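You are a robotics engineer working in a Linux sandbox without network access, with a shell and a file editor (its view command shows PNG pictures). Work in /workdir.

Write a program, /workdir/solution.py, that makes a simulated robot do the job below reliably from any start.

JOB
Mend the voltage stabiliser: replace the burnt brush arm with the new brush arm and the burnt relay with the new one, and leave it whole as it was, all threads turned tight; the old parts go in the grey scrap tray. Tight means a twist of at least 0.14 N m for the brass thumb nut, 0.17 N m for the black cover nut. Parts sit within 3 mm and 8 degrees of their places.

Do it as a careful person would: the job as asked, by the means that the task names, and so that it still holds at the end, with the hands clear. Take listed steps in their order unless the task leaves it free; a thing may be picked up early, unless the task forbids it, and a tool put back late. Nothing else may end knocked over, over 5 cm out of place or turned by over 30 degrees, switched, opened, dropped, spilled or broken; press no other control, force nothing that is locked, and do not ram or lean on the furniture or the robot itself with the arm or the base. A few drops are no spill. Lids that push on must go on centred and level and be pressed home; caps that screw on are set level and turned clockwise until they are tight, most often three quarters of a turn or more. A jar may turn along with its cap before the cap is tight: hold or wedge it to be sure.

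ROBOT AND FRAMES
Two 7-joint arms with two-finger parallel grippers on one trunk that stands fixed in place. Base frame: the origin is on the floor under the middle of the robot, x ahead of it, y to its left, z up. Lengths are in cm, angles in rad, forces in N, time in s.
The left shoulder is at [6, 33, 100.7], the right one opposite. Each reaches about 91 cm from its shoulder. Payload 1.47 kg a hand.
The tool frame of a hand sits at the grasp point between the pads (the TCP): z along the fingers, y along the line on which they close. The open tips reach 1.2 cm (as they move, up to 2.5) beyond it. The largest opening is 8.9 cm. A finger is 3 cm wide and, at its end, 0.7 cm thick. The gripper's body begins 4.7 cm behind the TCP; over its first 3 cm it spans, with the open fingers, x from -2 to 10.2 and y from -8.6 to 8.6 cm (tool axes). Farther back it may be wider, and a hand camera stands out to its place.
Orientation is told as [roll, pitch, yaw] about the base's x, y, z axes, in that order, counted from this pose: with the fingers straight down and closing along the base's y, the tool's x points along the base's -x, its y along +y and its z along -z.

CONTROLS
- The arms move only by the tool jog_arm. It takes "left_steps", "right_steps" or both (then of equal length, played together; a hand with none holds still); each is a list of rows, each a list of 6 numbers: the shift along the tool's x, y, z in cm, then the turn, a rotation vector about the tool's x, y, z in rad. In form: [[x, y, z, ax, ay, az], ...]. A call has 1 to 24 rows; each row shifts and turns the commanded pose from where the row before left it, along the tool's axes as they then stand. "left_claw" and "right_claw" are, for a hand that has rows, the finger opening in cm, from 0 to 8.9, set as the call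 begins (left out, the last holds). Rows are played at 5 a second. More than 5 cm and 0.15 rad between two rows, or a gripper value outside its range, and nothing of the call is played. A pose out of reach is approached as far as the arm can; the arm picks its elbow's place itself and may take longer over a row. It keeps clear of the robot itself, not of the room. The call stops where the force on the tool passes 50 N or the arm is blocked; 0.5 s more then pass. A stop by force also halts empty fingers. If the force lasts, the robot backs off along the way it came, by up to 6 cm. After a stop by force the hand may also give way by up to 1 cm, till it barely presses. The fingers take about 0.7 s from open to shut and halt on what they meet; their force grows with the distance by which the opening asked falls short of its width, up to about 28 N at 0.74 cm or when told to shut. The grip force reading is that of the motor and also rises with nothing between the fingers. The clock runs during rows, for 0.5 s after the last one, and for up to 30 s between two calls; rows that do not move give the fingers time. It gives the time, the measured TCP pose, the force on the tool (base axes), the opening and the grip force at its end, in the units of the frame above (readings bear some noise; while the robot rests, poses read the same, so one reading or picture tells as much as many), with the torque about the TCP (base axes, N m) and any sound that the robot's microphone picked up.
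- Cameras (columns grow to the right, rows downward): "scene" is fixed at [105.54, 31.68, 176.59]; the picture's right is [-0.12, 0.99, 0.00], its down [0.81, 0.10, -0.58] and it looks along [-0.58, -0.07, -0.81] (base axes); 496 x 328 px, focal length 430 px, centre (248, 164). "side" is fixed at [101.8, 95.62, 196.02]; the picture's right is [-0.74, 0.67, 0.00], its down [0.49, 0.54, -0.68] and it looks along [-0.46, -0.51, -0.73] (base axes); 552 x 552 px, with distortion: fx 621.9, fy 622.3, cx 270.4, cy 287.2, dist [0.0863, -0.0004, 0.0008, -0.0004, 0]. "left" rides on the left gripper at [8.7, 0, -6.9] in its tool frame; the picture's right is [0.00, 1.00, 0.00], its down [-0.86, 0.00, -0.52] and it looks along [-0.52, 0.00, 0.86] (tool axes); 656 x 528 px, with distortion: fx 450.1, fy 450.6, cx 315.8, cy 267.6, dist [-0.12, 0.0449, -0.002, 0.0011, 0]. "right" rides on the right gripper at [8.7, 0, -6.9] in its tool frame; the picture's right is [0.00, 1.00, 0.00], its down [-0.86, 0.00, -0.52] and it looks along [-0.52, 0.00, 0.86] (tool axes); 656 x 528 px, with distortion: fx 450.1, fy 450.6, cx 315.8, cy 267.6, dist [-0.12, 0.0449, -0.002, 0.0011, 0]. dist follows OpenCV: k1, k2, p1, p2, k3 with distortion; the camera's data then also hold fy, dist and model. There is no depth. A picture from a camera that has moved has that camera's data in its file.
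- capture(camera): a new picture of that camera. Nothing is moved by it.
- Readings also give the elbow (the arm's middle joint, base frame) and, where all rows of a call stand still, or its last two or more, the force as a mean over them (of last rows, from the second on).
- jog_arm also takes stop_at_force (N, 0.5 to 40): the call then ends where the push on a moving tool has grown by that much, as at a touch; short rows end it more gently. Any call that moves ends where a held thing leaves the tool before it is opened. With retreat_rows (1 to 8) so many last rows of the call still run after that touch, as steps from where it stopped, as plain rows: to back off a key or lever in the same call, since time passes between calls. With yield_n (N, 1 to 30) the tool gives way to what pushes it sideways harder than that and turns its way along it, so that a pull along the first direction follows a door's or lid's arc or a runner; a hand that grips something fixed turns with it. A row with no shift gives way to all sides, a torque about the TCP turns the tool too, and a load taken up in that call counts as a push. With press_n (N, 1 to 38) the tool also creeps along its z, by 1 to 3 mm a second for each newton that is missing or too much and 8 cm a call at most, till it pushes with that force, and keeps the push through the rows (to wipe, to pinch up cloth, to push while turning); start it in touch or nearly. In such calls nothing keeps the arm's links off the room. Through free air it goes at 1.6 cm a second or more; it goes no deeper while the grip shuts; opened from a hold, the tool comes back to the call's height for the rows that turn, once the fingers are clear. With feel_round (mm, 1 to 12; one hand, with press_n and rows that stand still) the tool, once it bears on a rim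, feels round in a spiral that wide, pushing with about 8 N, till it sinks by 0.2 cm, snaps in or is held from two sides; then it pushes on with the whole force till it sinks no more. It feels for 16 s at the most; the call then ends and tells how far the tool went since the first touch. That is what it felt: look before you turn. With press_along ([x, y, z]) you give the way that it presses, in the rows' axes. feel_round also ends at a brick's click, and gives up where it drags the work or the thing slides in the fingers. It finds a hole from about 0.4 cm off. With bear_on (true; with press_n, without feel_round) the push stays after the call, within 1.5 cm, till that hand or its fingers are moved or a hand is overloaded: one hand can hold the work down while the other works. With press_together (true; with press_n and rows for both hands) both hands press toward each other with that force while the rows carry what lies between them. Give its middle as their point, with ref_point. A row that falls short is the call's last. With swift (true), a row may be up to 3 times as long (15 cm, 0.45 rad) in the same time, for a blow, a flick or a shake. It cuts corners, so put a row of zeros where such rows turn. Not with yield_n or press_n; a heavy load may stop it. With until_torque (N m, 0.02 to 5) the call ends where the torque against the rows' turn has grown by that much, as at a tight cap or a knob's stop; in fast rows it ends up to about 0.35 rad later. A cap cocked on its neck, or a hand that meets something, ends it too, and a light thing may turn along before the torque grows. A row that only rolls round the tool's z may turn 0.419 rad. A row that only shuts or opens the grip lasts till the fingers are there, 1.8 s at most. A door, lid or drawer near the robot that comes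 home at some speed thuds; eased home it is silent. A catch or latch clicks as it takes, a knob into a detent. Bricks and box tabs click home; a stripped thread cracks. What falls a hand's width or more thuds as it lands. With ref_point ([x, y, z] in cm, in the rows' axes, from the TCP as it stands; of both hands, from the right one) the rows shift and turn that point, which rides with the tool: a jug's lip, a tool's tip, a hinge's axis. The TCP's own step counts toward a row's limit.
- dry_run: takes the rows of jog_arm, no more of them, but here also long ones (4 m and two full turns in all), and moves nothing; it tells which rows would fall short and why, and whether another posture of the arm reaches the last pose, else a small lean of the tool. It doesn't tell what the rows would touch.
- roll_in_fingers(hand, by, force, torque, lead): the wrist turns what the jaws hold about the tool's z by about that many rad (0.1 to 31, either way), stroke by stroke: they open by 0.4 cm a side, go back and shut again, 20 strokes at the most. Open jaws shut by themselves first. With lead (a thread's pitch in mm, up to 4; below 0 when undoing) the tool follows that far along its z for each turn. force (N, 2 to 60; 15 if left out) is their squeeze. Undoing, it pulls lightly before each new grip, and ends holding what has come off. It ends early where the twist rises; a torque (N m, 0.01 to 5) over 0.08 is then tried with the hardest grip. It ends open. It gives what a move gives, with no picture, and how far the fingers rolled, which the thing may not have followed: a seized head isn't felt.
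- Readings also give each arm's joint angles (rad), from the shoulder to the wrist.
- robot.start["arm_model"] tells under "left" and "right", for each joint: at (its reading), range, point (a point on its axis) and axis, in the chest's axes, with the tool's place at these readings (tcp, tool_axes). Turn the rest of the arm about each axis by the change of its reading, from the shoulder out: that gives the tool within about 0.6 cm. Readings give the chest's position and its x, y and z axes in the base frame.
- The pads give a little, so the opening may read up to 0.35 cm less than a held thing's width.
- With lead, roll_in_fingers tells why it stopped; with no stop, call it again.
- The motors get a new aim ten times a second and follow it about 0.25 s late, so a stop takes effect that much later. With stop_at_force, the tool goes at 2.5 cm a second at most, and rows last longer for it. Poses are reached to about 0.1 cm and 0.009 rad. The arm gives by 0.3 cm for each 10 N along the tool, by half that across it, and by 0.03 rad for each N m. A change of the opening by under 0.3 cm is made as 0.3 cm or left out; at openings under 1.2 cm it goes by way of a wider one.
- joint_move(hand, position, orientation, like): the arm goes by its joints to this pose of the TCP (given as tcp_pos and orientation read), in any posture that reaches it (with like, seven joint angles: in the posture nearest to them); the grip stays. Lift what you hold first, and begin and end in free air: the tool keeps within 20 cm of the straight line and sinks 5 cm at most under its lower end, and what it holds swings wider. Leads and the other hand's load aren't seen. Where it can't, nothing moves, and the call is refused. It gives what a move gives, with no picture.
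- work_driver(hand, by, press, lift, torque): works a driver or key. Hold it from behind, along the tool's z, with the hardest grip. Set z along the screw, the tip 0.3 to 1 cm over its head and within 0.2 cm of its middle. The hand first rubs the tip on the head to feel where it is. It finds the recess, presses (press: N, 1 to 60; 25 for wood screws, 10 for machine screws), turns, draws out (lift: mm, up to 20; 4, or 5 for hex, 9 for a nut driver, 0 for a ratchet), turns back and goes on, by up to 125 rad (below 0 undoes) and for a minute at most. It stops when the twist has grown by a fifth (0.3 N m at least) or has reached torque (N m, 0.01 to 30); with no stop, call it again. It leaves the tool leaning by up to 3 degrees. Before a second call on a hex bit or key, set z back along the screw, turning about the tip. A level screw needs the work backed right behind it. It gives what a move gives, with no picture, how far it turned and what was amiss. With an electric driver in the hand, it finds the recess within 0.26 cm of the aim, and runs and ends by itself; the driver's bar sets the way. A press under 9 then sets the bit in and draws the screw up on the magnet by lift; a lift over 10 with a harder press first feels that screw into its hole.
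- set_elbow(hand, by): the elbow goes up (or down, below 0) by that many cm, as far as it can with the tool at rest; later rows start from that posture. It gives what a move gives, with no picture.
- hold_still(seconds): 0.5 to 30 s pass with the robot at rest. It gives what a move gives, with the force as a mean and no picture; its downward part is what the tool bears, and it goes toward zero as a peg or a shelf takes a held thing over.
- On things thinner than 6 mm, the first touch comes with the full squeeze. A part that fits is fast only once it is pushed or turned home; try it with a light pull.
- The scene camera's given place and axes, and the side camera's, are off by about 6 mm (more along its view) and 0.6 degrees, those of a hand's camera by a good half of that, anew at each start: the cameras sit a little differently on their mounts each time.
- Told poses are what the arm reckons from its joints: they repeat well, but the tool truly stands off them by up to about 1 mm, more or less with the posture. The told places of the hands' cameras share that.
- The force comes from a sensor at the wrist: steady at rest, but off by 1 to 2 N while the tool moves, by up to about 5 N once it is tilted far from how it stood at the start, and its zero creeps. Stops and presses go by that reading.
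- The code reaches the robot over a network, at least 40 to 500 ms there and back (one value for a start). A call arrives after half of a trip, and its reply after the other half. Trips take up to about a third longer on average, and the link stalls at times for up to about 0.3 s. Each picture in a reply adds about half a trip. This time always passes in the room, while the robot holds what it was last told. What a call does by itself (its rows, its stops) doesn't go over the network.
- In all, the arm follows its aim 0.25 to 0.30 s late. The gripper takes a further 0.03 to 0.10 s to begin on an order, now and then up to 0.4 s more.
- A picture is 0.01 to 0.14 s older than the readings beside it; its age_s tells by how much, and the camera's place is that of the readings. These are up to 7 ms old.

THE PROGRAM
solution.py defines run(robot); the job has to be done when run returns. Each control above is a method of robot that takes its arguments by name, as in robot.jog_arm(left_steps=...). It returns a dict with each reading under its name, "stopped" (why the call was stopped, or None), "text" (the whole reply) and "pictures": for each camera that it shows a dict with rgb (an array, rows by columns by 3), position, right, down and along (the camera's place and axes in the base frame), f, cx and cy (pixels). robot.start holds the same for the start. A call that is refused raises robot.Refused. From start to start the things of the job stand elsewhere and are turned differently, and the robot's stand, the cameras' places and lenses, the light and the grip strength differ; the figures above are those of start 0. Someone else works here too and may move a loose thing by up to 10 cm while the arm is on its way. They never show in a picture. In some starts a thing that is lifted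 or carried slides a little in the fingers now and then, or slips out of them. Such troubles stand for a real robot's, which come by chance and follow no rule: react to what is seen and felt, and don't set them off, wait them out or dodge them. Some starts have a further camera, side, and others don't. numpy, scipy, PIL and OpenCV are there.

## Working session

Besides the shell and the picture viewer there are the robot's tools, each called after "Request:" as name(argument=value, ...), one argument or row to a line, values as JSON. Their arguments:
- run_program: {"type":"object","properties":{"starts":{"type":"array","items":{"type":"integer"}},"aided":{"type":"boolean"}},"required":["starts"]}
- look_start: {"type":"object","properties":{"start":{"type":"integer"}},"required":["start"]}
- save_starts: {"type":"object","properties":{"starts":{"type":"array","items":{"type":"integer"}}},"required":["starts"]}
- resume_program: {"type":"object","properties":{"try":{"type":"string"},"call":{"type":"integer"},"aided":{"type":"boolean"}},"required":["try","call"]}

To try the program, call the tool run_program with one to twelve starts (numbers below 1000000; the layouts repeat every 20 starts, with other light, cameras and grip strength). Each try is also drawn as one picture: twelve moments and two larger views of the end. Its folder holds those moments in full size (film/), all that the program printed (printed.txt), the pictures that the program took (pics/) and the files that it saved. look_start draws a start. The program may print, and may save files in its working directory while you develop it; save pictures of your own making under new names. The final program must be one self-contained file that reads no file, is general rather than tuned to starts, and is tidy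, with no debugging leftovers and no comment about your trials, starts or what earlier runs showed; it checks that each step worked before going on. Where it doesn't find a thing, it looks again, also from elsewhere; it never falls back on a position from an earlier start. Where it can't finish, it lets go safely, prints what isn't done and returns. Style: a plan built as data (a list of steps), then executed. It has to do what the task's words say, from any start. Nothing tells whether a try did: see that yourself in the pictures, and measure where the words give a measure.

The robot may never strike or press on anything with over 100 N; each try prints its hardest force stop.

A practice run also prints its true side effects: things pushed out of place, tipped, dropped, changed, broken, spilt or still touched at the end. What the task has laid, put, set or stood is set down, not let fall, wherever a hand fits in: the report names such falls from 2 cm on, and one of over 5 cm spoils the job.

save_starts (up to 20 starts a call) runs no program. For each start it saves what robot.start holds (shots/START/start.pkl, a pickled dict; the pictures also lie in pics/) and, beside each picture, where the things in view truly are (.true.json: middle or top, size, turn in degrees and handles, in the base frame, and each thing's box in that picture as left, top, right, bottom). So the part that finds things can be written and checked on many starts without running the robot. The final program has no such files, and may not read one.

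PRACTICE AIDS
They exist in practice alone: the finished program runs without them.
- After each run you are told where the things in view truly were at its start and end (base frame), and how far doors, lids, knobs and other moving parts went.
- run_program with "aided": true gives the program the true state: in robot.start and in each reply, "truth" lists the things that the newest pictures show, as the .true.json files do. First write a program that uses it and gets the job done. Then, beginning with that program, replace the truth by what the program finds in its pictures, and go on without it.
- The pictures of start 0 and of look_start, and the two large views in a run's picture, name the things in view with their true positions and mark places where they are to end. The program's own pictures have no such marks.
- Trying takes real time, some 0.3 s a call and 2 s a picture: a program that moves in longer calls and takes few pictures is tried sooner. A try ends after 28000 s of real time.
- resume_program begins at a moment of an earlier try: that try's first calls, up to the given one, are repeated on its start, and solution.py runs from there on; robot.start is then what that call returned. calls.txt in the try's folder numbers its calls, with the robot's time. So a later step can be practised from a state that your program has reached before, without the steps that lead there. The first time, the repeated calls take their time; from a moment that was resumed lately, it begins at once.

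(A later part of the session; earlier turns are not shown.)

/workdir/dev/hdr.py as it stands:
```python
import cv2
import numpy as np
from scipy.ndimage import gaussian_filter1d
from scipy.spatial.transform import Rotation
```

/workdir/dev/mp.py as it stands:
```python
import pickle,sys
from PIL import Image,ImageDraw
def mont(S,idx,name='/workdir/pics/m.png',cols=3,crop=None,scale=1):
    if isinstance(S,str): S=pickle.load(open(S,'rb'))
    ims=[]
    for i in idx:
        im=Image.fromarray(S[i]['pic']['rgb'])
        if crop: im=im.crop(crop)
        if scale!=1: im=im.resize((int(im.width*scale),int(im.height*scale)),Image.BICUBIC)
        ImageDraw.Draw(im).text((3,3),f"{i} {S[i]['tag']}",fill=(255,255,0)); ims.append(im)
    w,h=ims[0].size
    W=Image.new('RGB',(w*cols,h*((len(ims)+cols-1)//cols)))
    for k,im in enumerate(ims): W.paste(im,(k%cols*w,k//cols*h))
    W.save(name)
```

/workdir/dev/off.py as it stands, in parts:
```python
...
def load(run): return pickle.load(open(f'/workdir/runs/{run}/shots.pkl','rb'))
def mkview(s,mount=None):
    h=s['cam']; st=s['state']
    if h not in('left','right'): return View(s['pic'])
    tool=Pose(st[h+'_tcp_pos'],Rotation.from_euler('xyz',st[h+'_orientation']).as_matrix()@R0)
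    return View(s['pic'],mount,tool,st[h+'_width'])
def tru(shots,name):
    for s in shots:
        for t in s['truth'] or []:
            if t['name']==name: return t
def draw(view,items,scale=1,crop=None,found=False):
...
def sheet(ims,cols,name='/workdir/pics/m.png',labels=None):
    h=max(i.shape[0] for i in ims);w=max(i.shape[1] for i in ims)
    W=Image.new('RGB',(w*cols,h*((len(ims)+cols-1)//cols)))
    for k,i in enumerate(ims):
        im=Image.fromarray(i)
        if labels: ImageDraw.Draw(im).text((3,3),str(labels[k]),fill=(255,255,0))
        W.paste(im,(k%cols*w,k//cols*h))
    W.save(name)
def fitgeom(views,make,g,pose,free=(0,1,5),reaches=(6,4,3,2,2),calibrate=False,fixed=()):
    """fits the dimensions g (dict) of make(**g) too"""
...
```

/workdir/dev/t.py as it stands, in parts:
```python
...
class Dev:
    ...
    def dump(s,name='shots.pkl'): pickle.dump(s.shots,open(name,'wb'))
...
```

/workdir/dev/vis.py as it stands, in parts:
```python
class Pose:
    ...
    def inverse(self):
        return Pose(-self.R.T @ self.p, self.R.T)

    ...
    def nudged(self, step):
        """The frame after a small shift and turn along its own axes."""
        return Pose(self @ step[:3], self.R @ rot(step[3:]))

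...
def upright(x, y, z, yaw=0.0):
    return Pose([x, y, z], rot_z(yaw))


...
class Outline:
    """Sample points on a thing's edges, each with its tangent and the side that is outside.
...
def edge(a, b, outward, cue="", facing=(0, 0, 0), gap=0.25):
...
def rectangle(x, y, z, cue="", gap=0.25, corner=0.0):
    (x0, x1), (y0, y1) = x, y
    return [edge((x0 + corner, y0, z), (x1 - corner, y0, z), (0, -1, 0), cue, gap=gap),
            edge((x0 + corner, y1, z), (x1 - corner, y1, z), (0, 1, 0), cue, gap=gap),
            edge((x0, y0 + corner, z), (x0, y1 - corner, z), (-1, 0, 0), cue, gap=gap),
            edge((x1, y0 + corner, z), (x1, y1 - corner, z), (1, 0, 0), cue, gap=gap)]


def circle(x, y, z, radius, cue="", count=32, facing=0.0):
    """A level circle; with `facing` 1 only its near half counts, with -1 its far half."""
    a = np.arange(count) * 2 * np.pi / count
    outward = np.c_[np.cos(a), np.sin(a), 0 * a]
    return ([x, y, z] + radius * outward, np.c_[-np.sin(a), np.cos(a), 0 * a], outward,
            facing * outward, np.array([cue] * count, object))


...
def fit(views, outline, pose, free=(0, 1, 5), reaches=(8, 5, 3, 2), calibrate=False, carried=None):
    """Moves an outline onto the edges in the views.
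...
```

View /workdir/pics/a.png

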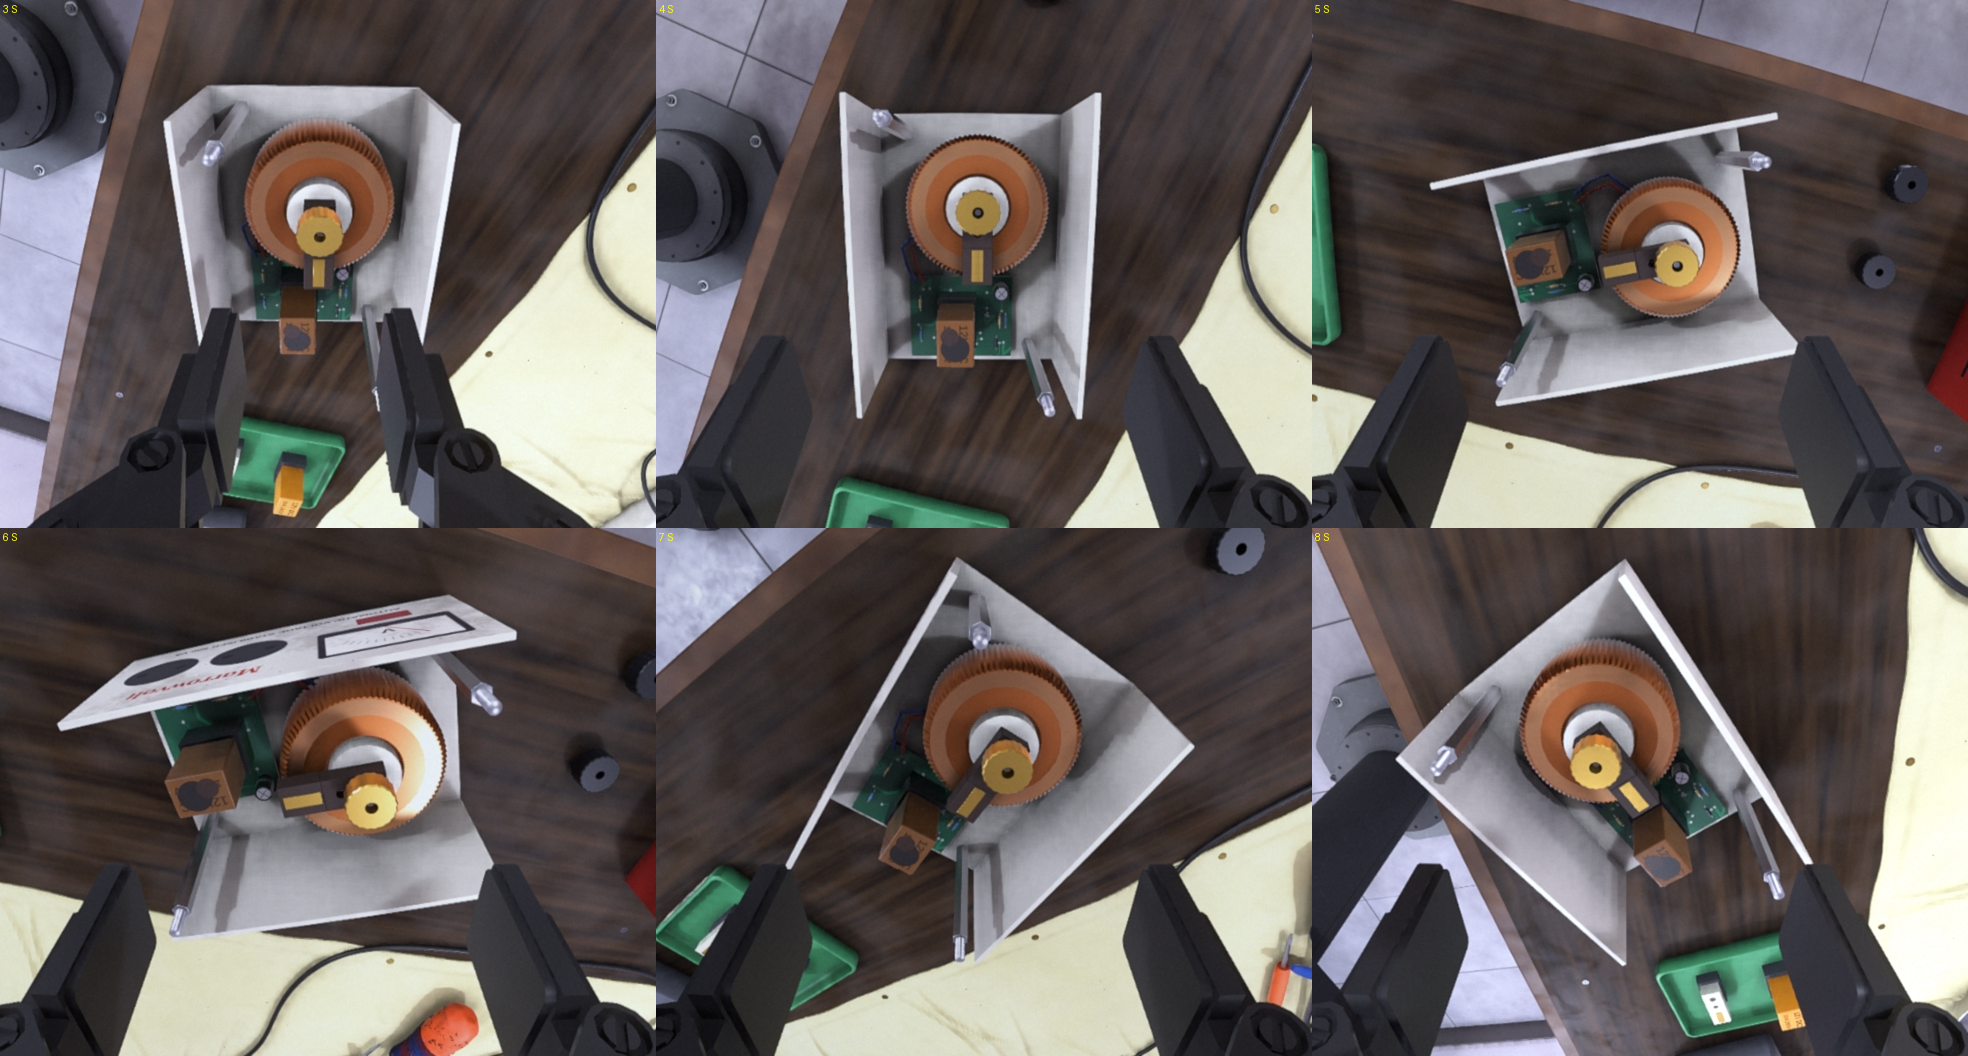

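View /workdir/pics/b.png

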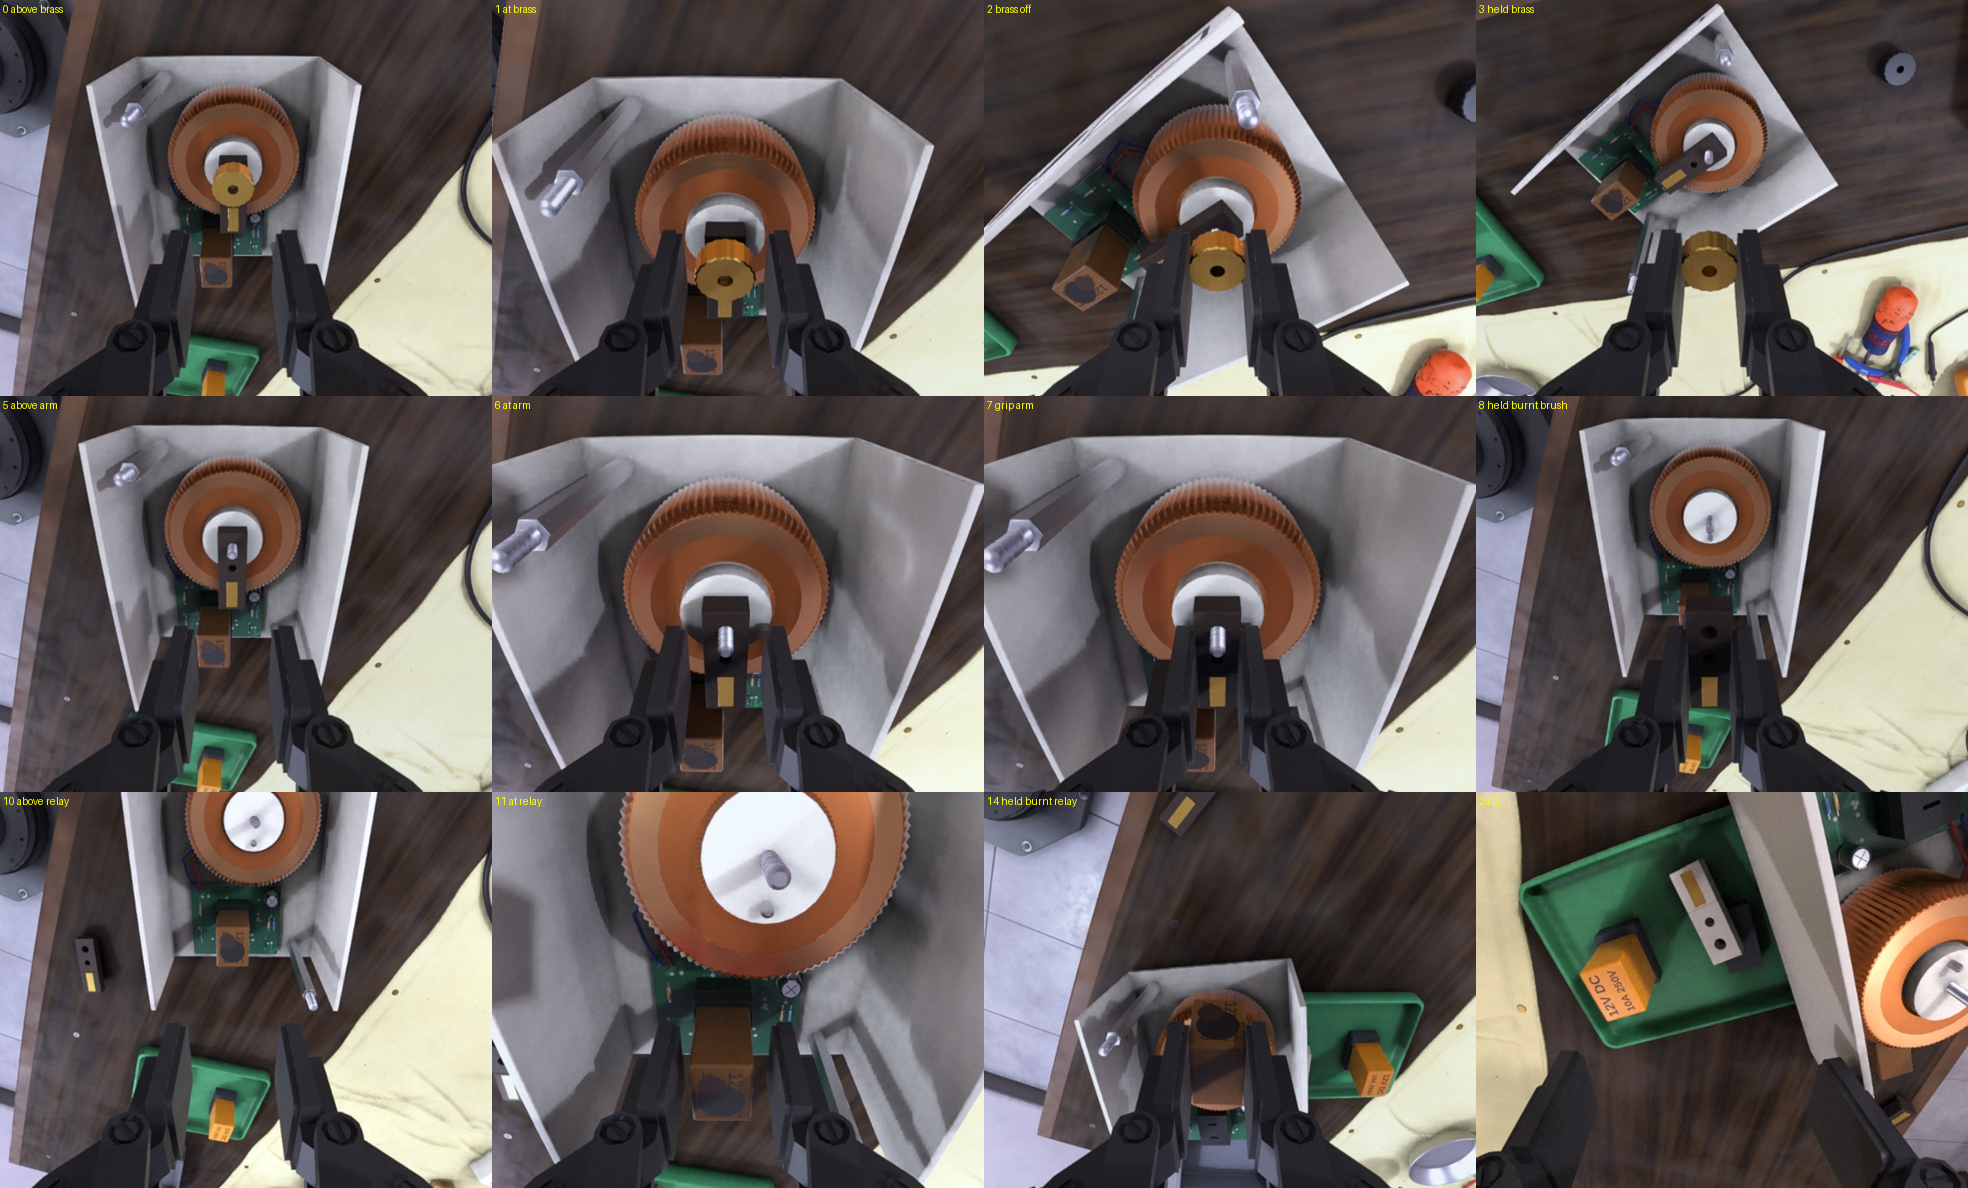

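```bash
cd /workdir/dev; cat e6.py | head -50; python -c "
from off import *
for r in ['002_start0','003_start0']:
    A=load(r); print(r,[(i,a['cam'][0],a['tag']) for i,a in enumerate(A)])
import json
for s in range(20):
    T=json.load(open(glob.glob(f'/workdir/shots/{s}/pics/*scene.true.json')[0]))
    T=T if isinstance(T,list) else T['things']
    d={t['name']:t for t in T}
    f=lambda n:(*np.round(d[n]['centre'][:2]).astype(int).tolist(),int(d[n]['yaw']),round(float(np.hypot(d[n]['centre'][0]-6,d[n]['centre'][1]-33)),1)) if n in d else None
    print(s,f('voltage stabiliser'),f('green spares tray'),f('new relay'),f('new brush arm'),f('grey scrap tray'))
"
```

```text
def canon(d,K,h,p,R):
    q=K[h].solve(np.array(p,float),R)
    if q is None: print('no ik',h,p); return False
    o=Rot.from_matrix(R@R0).as_euler('xyz')
    try:
        r=d.note(d.r.joint_move(hand=h,position=[float(x) for x in p],orientation=[float(x) for x in o],like=[float(x) for x in q]))
    except d.r.Refused as e:
        print('refused',h,e); return False
    print('jm',h,'t',r['time'],np.round(np.array(r[h+'_joint angles'])-q,2),np.round(np.array(r[h+'_tcp_pos'])-p,2)); 
    return True
def run(robot):
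    print('wall',time.time()%10000)
    d=Dev(robot); st=robot.start
    K={h:Linkage(st['arm_model'][h],np.array(st['chest position'])) for h in('left','right')}
    tr={t['name']:t for t in st['truth']}
    canon(d,K,'right',[44,-20,106],down(0.0)); d.cap('right','survey')
    canon(d,K,'left',[44,24,106],down(-0.6)); d.cap('left','survey'); d.cap('scene','survey')
    for s in d.shots:
        for t in s['truth']: tr[t['name']]=t
    S=np.array(tr['voltage stabiliser']['centre']); G=np.array(tr['green spares tray']['centre']); X=np.array(tr['scrap']['top'])
    h='right'
    az=np.arctan2(X[1]+33,X[0]-6)
    toyaw(d,h,az-0.3); d.look(h,X,az-0.3,28,0,'scrap')
    az=np.arctan2(G[1]+33,G[0]-6)
    for y in (az-0.3,az-1.8): toyaw(d,h,y); d.look(h,G+[0,0,2],y,21,0,'tray')
    canon(d,K,'right',[30,-50,105],down(-1.2))
    h='left'
    az=np.arctan2(S[1]-33,S[0]-6)
    d.move(h,[S[0],S[1],97.5],down(az-0.5))
    for k in range(4):
        d.cap(h,'cal'); 
        if k<3: roll(d,h,np.pi/2)
    d.move(h,[S[0],S[1],92]); d.cap(h,'cal')
    roll(d,h,-np.pi); d.cap(h,'cal')
    print('J',d.last['left_joint angles'])
    print('wall',time.time()%10000,rt())
    d.dump()
002_start0 [(0, 'l', 'S'), (1, 'l', 'S'), (2, 'l', 'S'), (3, 'l', 'S'), (4, 'l', 'S'), (5, 'r', 'G'), (6, 'r', 'G'), (7, 'r', 'G'), (8, 'r', 'G'), (9, 'r', 'G'), (10, 'r', 'X')]
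003_start0 [(0, 'l', 'w8.9'), (1, 'l', 'w7'), (2, 'l', 'w5'), (3, 'l', 'w3.5'), (4, 'l', 'w2.3'), (5, 'l', 'w1.3'), (6, 'l', 'w0'), (7, 'l', 'above nut'), (8, 'l', 'at nut'), (9, 'l', 'rolled')]
0 (60, 28, -65, 54.3) (66, 3, -81, 67.5) (69, 3, -81, 70.0) (63, 2, -81, 65.2) (65, -14, -77, 75.5)
1 (62, 39, -134, 56.5) (63, 6, -90, 63.1) (66, 6, -90, 65.8) (60, 5, -90, 60.5) (69, -13, -114, 77.8)
2 (52, 10, -20, 51.1) (53, -11, -83, 64.5) (56, -11, -83, 66.5) (50, -12, -83, 62.7) (57, -27, -97, 78.6)
3 (51, 31, -104, 45.4) (54, -2, -72, 59.5) (57, -1, -72, 61.4) (51, -3, -72, 58.0) (60, -20, -70, 75.0)
4 (68, 8, -88, 67.2) (70, -12, -72, 78.3) (73, -11, -72, 80.2) (67, -13, -72, 76.7) (66, -28, -89, 85.5)
5 (62, 21, -94, 57.7) (65, -11, -106, 73.5) (68, -12, -106, 76.4) (62, -10, -107, 70.8) None
6 (52, 12, -51, 50.3) (62, -8, -98, 69.5) (65, -9, -98, 72.2) (59, -8, -98, 66.9) None
7 (56, 16, -91, 53.3) (62, -4, -96, 66.8) (64, -4, -96, 69.5) (58, -4, -96, 64.2) (49, -23, -65, 70.7)
8 (44, 4, -51, 48.4) (56, -15, -96, 69.0) (58, -15, -96, 71.4) (52, -15, -96, 66.8) (48, -33, -111, 78.0)
9 (52, 24, -90, 46.5) (64, -10, -69, 72.2) (66, -9, -69, 73.8) (61, -12, -69, 70.7) None
10 (56, 23, -112, 51.2) (64, 2, -87, 65.5) (67, 2, -87, 68.1) (61, 2, -87, 63.1) (60, -15, -74, 72.4)
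11 (41, 17, -72, 38.5) (55, -1, -85, 59.8) (58, 0, -85, 62.0) (52, -1, -85, 57.6) (49, -18, -109, 66.8)
12 (46, 22, -93, 41.7) (57, -10, -99, 66.7) (60, -11, -99, 69.3) (54, -10, -99, 64.2) (46, -26, -99, 71.5)
13 (53, 18, -66, 49.4) (46, -1, -96, 53.1) (49, -2, -96, 55.6) (43, -1, -96, 50.7) (52, -17, -68, 68.4)
14 (55, 25, -78, 49.6) (52, -4, -97, 59.1) (55, -5, -97, 61.7) (49, -4, -97, 56.7) None
15 (46, 20, -95, 42.1) (61, 2, -95, 63.1) (64, 2, -95, 65.8) (58, 2, -95, 60.4) (54, -15, -97, 68.4)
16 (56, 20, -113, 52.1) (61, 0, -103, 64.0) (64, 0, -103, 66.8) (58, 1, -103, 61.2) (51, -17, -97, 67.3)
17 (57, 12, -141, 55.5) (63, -9, -92, 70.9) (66, -9, -92, 73.4) (60, -9, -92, 68.5) (58, -24, -112, 77.4)
18 (50, 37, -110, 44.1) (46, -2, -76, 53.1) (49, -1, -76, 54.9) (43, -2, -76, 51.4) (46, -17, -92, 64.6)
19 (62, 31, -82, 55.5) (61, -1, -73, 64.6) (64, 0, -73, 66.6) (58, -2, -73, 62.7) None
```

```bash
cd /workdir/dev; cat > g2.py <<'E'
from off import *
def cover(L,W,nu,nv,nz,nr,hr):
    return Outline(*rectangle((-L,L),(-W,W),9.0,'red',gap=0.29),*[circle(s*nu,s*nv,nz,nr,'-red',facing=-1) for s in(1,-1)],*[circle(s*nu,s*nv,nz,hr,'',16) for s in(1,-1)])
A=load('007_start0'); t=tru(A,'voltage stabiliser'); m=np.zeros(6)
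V=[mkview(a,m) for a in A if a['tag']=='cal']+[mkview(a,m) for a in load('002_start0')[:5]]
g=dict(L=8.55,W=6.1,nu=7.0,nv=4.0,nz=10.6,nr=1.15,hr=0.27)
p=upright(*t['centre'][:2],76,np.radians(t['yaw']))
p,q=fit(V,cover(**g),p,reaches=(20,12,8,5,3,2),calibrate=True)
print(p.p-t['centre'],np.degrees(p.yaw)-t['yaw'],q,m)
print('   single',[ (fit([v],cover(**g),p,reaches=(3,2))[0].p-p.p)[:2] for v in V])
g,p,e=fitgeom(V,cover,g,p,calibrate=True); print('   ',g,e,m,p.p,np.degrees(p.yaw))
pickle.dump(m,open('m0.pkl','wb'))
def chassis(L,Wo,Wi,H,cu,cv,R,zt,rh,zh,rb,zb):
    P=[]
    for s in(1,-1):
        P+=[edge((-L,s*Wo,H),(L,s*Wo,H),(0,s,0),'',gap=0.49),edge((-L,s*Wi,H),(L,s*Wi,H),(0,-s,0),'',gap=0.49)]
        for e in(1,-1): P+=[edge((e*L,s*Wi,H),(e*L,s*Wo,H),(e,0,0))]
    return Outline(*P,circle(cu,cv,zt,R,'',48),circle(cu,cv,zh,rh,'white',32,facing=-1),circle(cu,cv,zb,rb,'',24,facing=-1),circle(cu,cv,zb,0.27,'',16))
g=dict(L=8.2,Wo=6.0,Wi=5.7,H=8.8,cu=-2.6,cv=0.4,R=2.8,zt=5.0,rh=1.55,zh=5.6,rb=1.1,zb=8.1)
V=[mkview(a,m) for a in load('005_start0')[3:10]]
g,p,e=fitgeom(V,chassis,g,p,reaches=(8,6,4,3,2,2)); print(g,e,p.p,np.degrees(p.yaw))
sheet([draw(v,[(chassis(**g),p)],1.5,400) for v in V[:6]],3)
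pickle.dump((p.p,p.yaw),open('p0.pkl','wb'))
E
python g2.py
```

```text
[ 0.008 -0.17  -5.1  ] 0.07586692097339665 0.9073596596717834 [ 0.026  0.12  -0.511 -0.013  0.008 -0.006]
   single [array([0.004, 0.014]), array([ 0.013, -0.008]), array([0.005, 0.004]), array([0.01, 0.01]), array([-0.003,  0.004]), array([0.007, 0.007]), array([-0.078, -0.003]), array([-0.057, -0.006]), array([ 0.012, -0.03 ]), array([-0.003, -0.032]), array([-0.006, -0.035])]
    {'L': 8.526, 'W': 6.09, 'nu': 6.975, 'nv': 3.985, 'nz': 10.587, 'nr': 1.166, 'hr': 0.259} 0.34201453264580733 [ 0.04   0.124 -0.462 -0.013  0.007 -0.005] [60.107 27.827 76.   ] -64.98858004173519
{'L': 8.172, 'Wo': 5.994, 'Wi': 5.68, 'H': 8.776, 'cu': -2.587, 'cv': 0.404, 'R': 2.876, 'zt': 5.022, 'rh': 1.72, 'zh': 5.395, 'rb': 1.074, 'zb': 8.051} 0.3534128356214993 [60.116 27.81  76.   ] -65.02750202674892
```

View /workdir/pics/m.png

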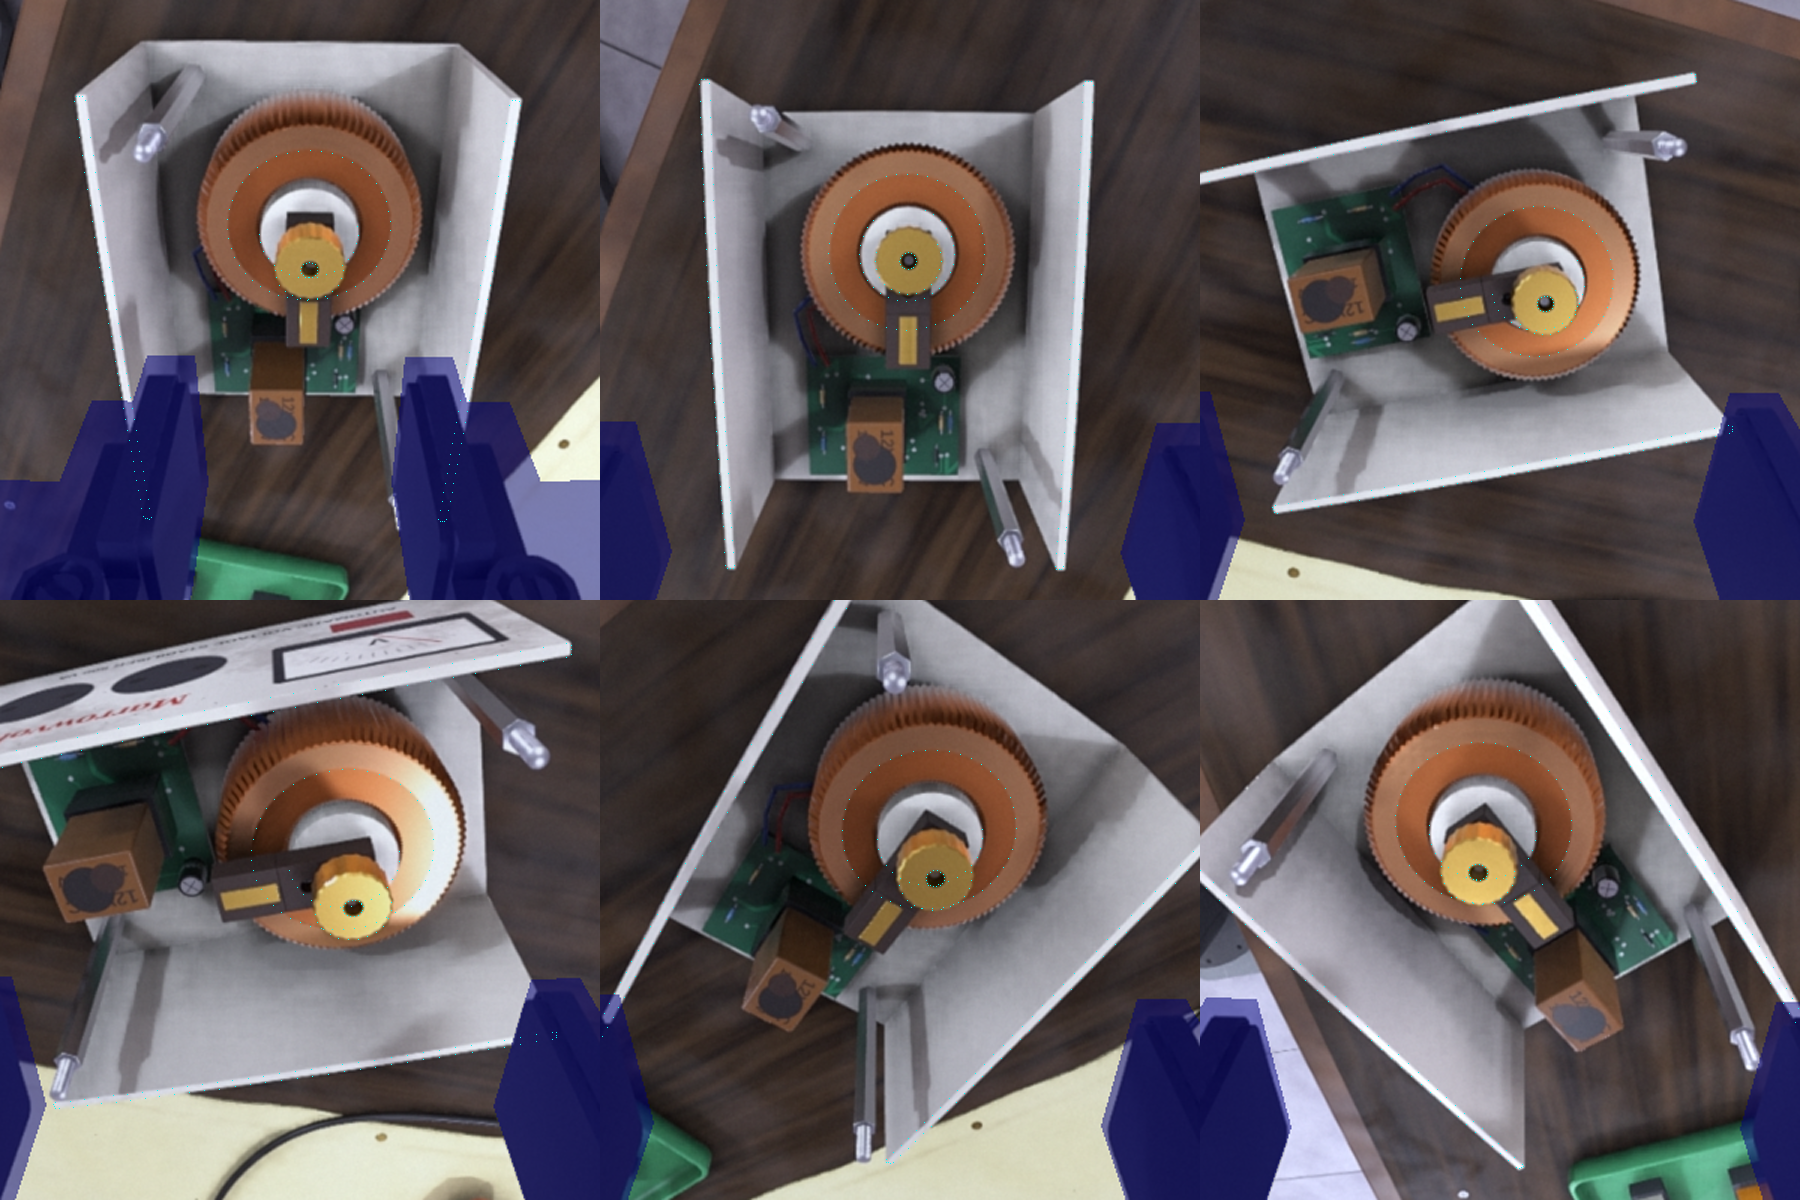

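```bash
cd /workdir/dev; python -c "
from mp import *
mont('/workdir/runs/006_start0/shots.pkl',[13,15,16,17,18,19,26,27,29,30,31,32],'/workdir/pics/b.png',4,scale=0.7)
"
```

```text
(no output)
```

View /workdir/pics/b.png

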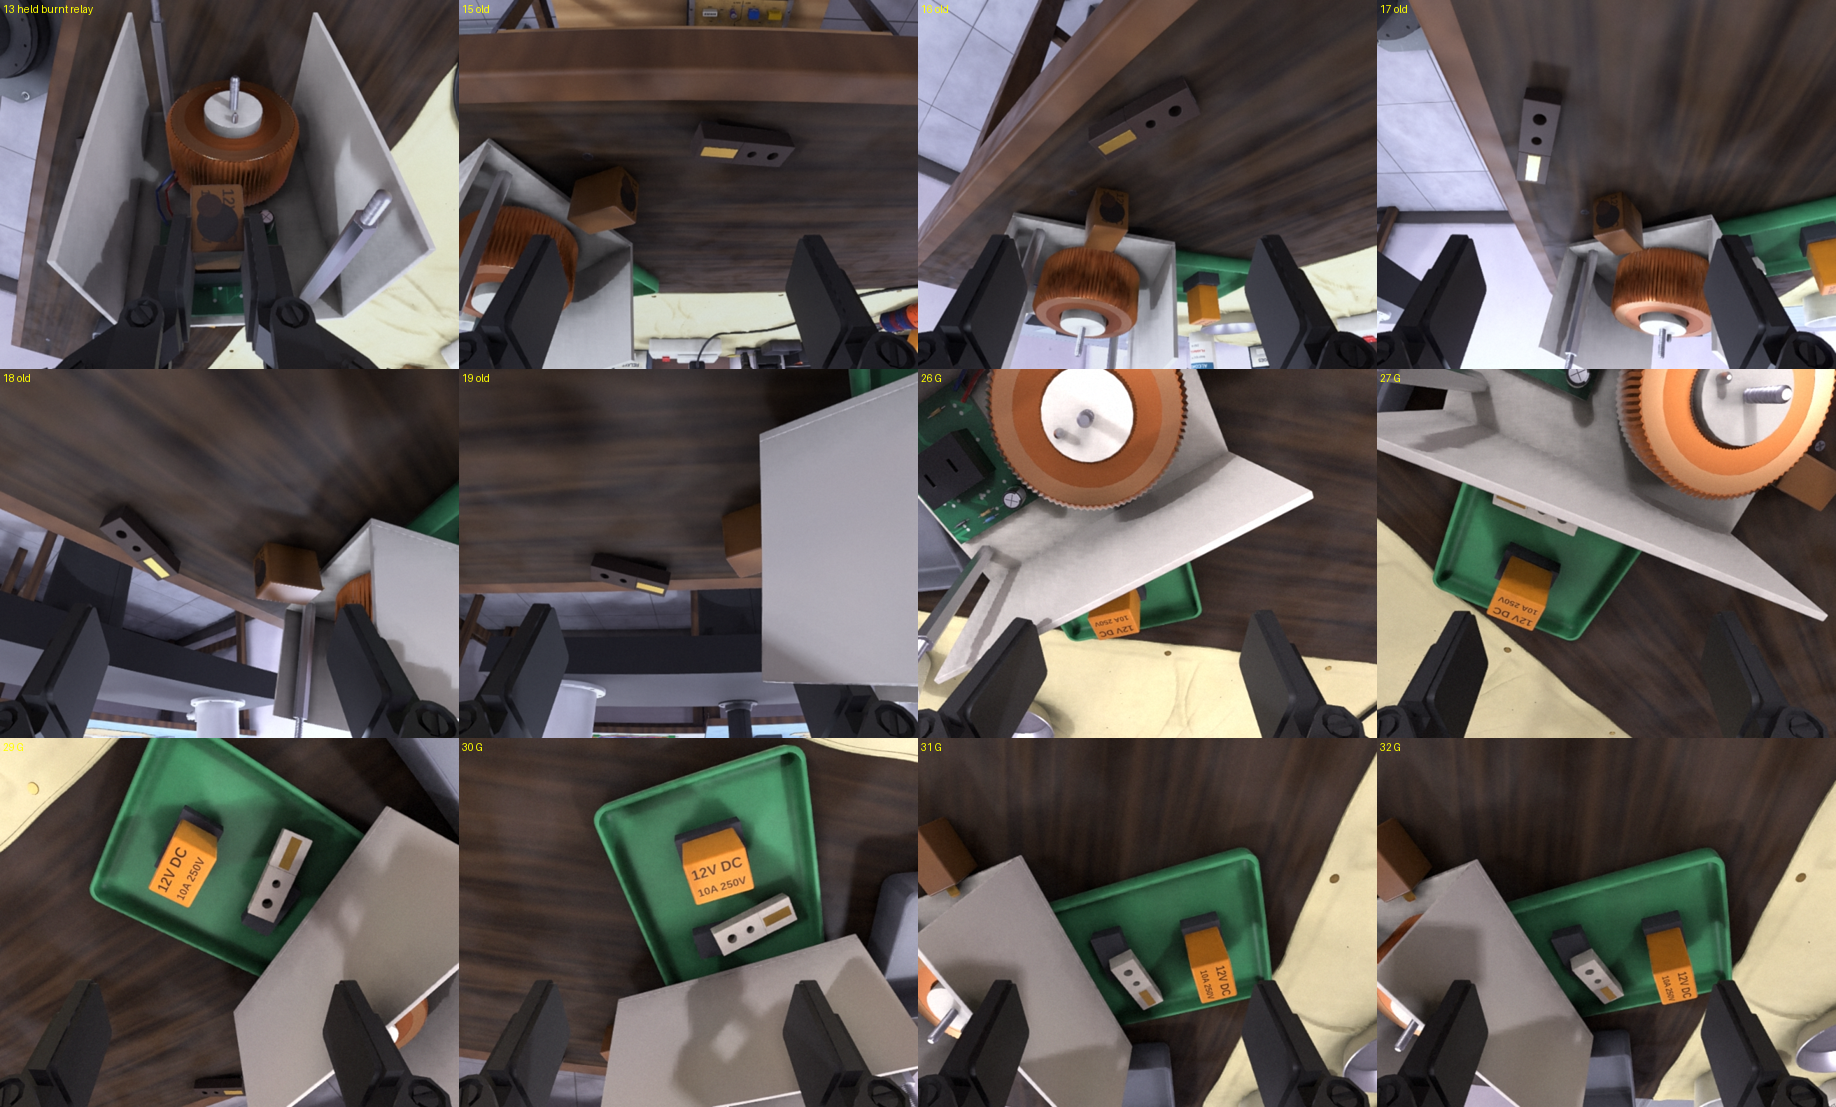

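```bash
cd /workdir/dev; cat > g3.py <<'E'
from off import *
m=pickle.load(open('m0.pkl','rb')); pp,yaw=pickle.load(open('p0.pkl','rb')); box=upright(*pp,yaw)
B=load('006_start0'); A=load('005_start0')
def strip(u0,u1,w,z,cu): return rectangle((u0,u1),(-w,w),z,cu,gap=0.1999)
def arm(u0,u1,w,z,s0,s1,sw,zs,h2,r1,r2):
    return Outline(edge((u0,-w,z),(u1,-w,z),(0,-1,0),gap=.23),edge((u0,w,z),(u1,w,z),(0,1,0),gap=.23),edge((u0,-w,z),(u0,w,z),(-1,0,0),gap=.19),edge((u1,-w,z),(u1,w,z),(1,0,0),gap=.19),*rectangle((s0,s1),(-sw,sw),zs,'yellow',gap=.17),circle(0,0,z,r1,'',16),circle(h2,0,z,r2,'',16))
# right camera, new parts
C=load('002_start0'); mr=np.zeros(6); V=[mkview(a,mr) for a in C[5:10]]+[mkview(a,mr) for a in load('007_start0')[4:6]]
def tray(a,b,z,ai,bi): return Outline(*rectangle((-a,a),(-b,b),z,'green',gap=.31,corner=0.9))
t=tru(C,'green spares tray'); p=upright(*t['centre'][:2],76,np.radians(t['yaw']))
g=dict(a=5.5,b=7,z=1.6,ai=0,bi=0)
p,q=fit(V,tray(**g),p,reaches=(20,12,8,5,3,2),calibrate=True); print(p.p,np.degrees(p.yaw),q,mr)
def relay(a,b,z,z0):
    return Outline(*rectangle((-a,a),(-b,b),z,'',gap=.19),*[edge((s*a,e*b,z0),(s*a,e*b,z),(s,e,0),gap=.27) for s in(1,-1) for e in (1,-1)][:0])
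def relay_full(a,b,z,z0):
    P=rectangle((-a,a),(-b,b),z,'',gap=.19)
    P+=[edge((-a,s*b,z0),(a,s*b,z0),(0,s,0),facing=(0,s,0),gap=.19) for s in(1,-1)]+[edge((s*a,-b,z0),(s*a,b,z0),(s,0,0),facing=(s,0,0),gap=.19) for s in(1,-1)]
    return Outline(*P)
r=p.nudged([0,3,0,0,0,0]); g=dict(a=1.4,b=1.05,z=5.0,z0=1.9)
r,q=fit(V,relay_full(**g),r,reaches=(12,8,5,3)); g,r,e=fitgeom(V,relay_full,g,r,calibrate=True); print('newrelay',g,e,(p.inverse()@r).p,np.degrees(r.yaw),mr)
items=[(relay_full(**g),r),(tray(5.5,7,1.6,0,0),p)]
ga=dict(u0=-0.85,u1=4.05,w=.8,z=2.4,s0=2.3,s1=3.9,sw=.36,zs=2.42,h2=1.2,r1=.3,r2=.25)
a=p.nudged([-1.5,-3,0,0,0,0]); a,q=fit(V,arm(**ga),a,reaches=(12,8,5,3)); ga,a,e=fitgeom(V,arm,ga,a); print('newarm',ga,e,(p.inverse()@a).p,np.degrees(a.yaw))
items.append((arm(**ga),a))
ims=[draw(v,items[::-1],2,280) for v in V[:4]]
V=[mkview(a,m) for a in A[3:10]+[B[0],B[1],B[5],B[6],B[10],B[11]]]
g=dict(a=1.4,b=1.05,z=6.6,z0=3.5); r=box.nudged([4.8,-.8,0,0,0,0]); g,r,e=fitgeom(V,relay_full,g,r); print('oldrelay',g,e,(box.inverse()@r).p,np.degrees(r.yaw-box.yaw))
ims+=[draw(V[k],[(relay_full(**g),r)],2,280) for k in (2,-1)]
V=[mkview(a,m) for a in [B[3],B[5],B[6],B[7]]+A[3:10]]
ga.update(z=6.6,zs=6.62); a=box.nudged([-2.6,.4,0,0,0,0]); ga,a,e=fitgeom(V,arm,ga,a,fixed=('r1','u0')); print('oldarm',ga,e,(box.inverse()@a).p,np.degrees(a.yaw-box.yaw))
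ims+=[draw(V[k],[(arm(**ga),a)],2,280) for k in (1,2)]
sheet(ims,4)
E
python g3.py
```

```text
[66.541  2.787 76.   ] -81.90049528328765 0.9303604364395142 [-0.338  0.242 -0.649  0.003  0.024  0.029]
newrelay {'a': 1.425, 'b': 1.068, 'z': 4.841, 'z0': 1.528} 0.10259234304937344 [0.038 2.906 0.   ] -80.91692251762488 [ 0.071 -0.078 -1.046  0.001  0.006 -0.002]
newarm {'u0': -0.938, 'u1': 4.041, 'w': 0.821, 'z': 2.307, 's0': 2.114, 's1': 3.774, 'sw': 0.295, 'zs': 2.35, 'h2': 1.201, 'r1': 0.238, 'r2': 0.193} 0.1099759099746237 [-1.264 -3.216  0.   ] -80.98541674323936
oldrelay {'a': 1.382, 'b': 1.048, 'z': 6.587, 'z0': 3.282} 0.3545819462707848 [ 4.798 -0.787  0.   ] 0.018801860385132173
oldarm {'u0': -0.938, 'u1': 3.925, 'w': 0.793, 'z': 6.596, 's0': 2.031, 's1': 3.748, 'sw': 0.312, 'zs': 6.622, 'h2': 1.172, 'r1': 0.238, 'r2': 0.212} 0.24569904037021822 [-2.542  0.385  0.   ] 0.02603474157158064
```

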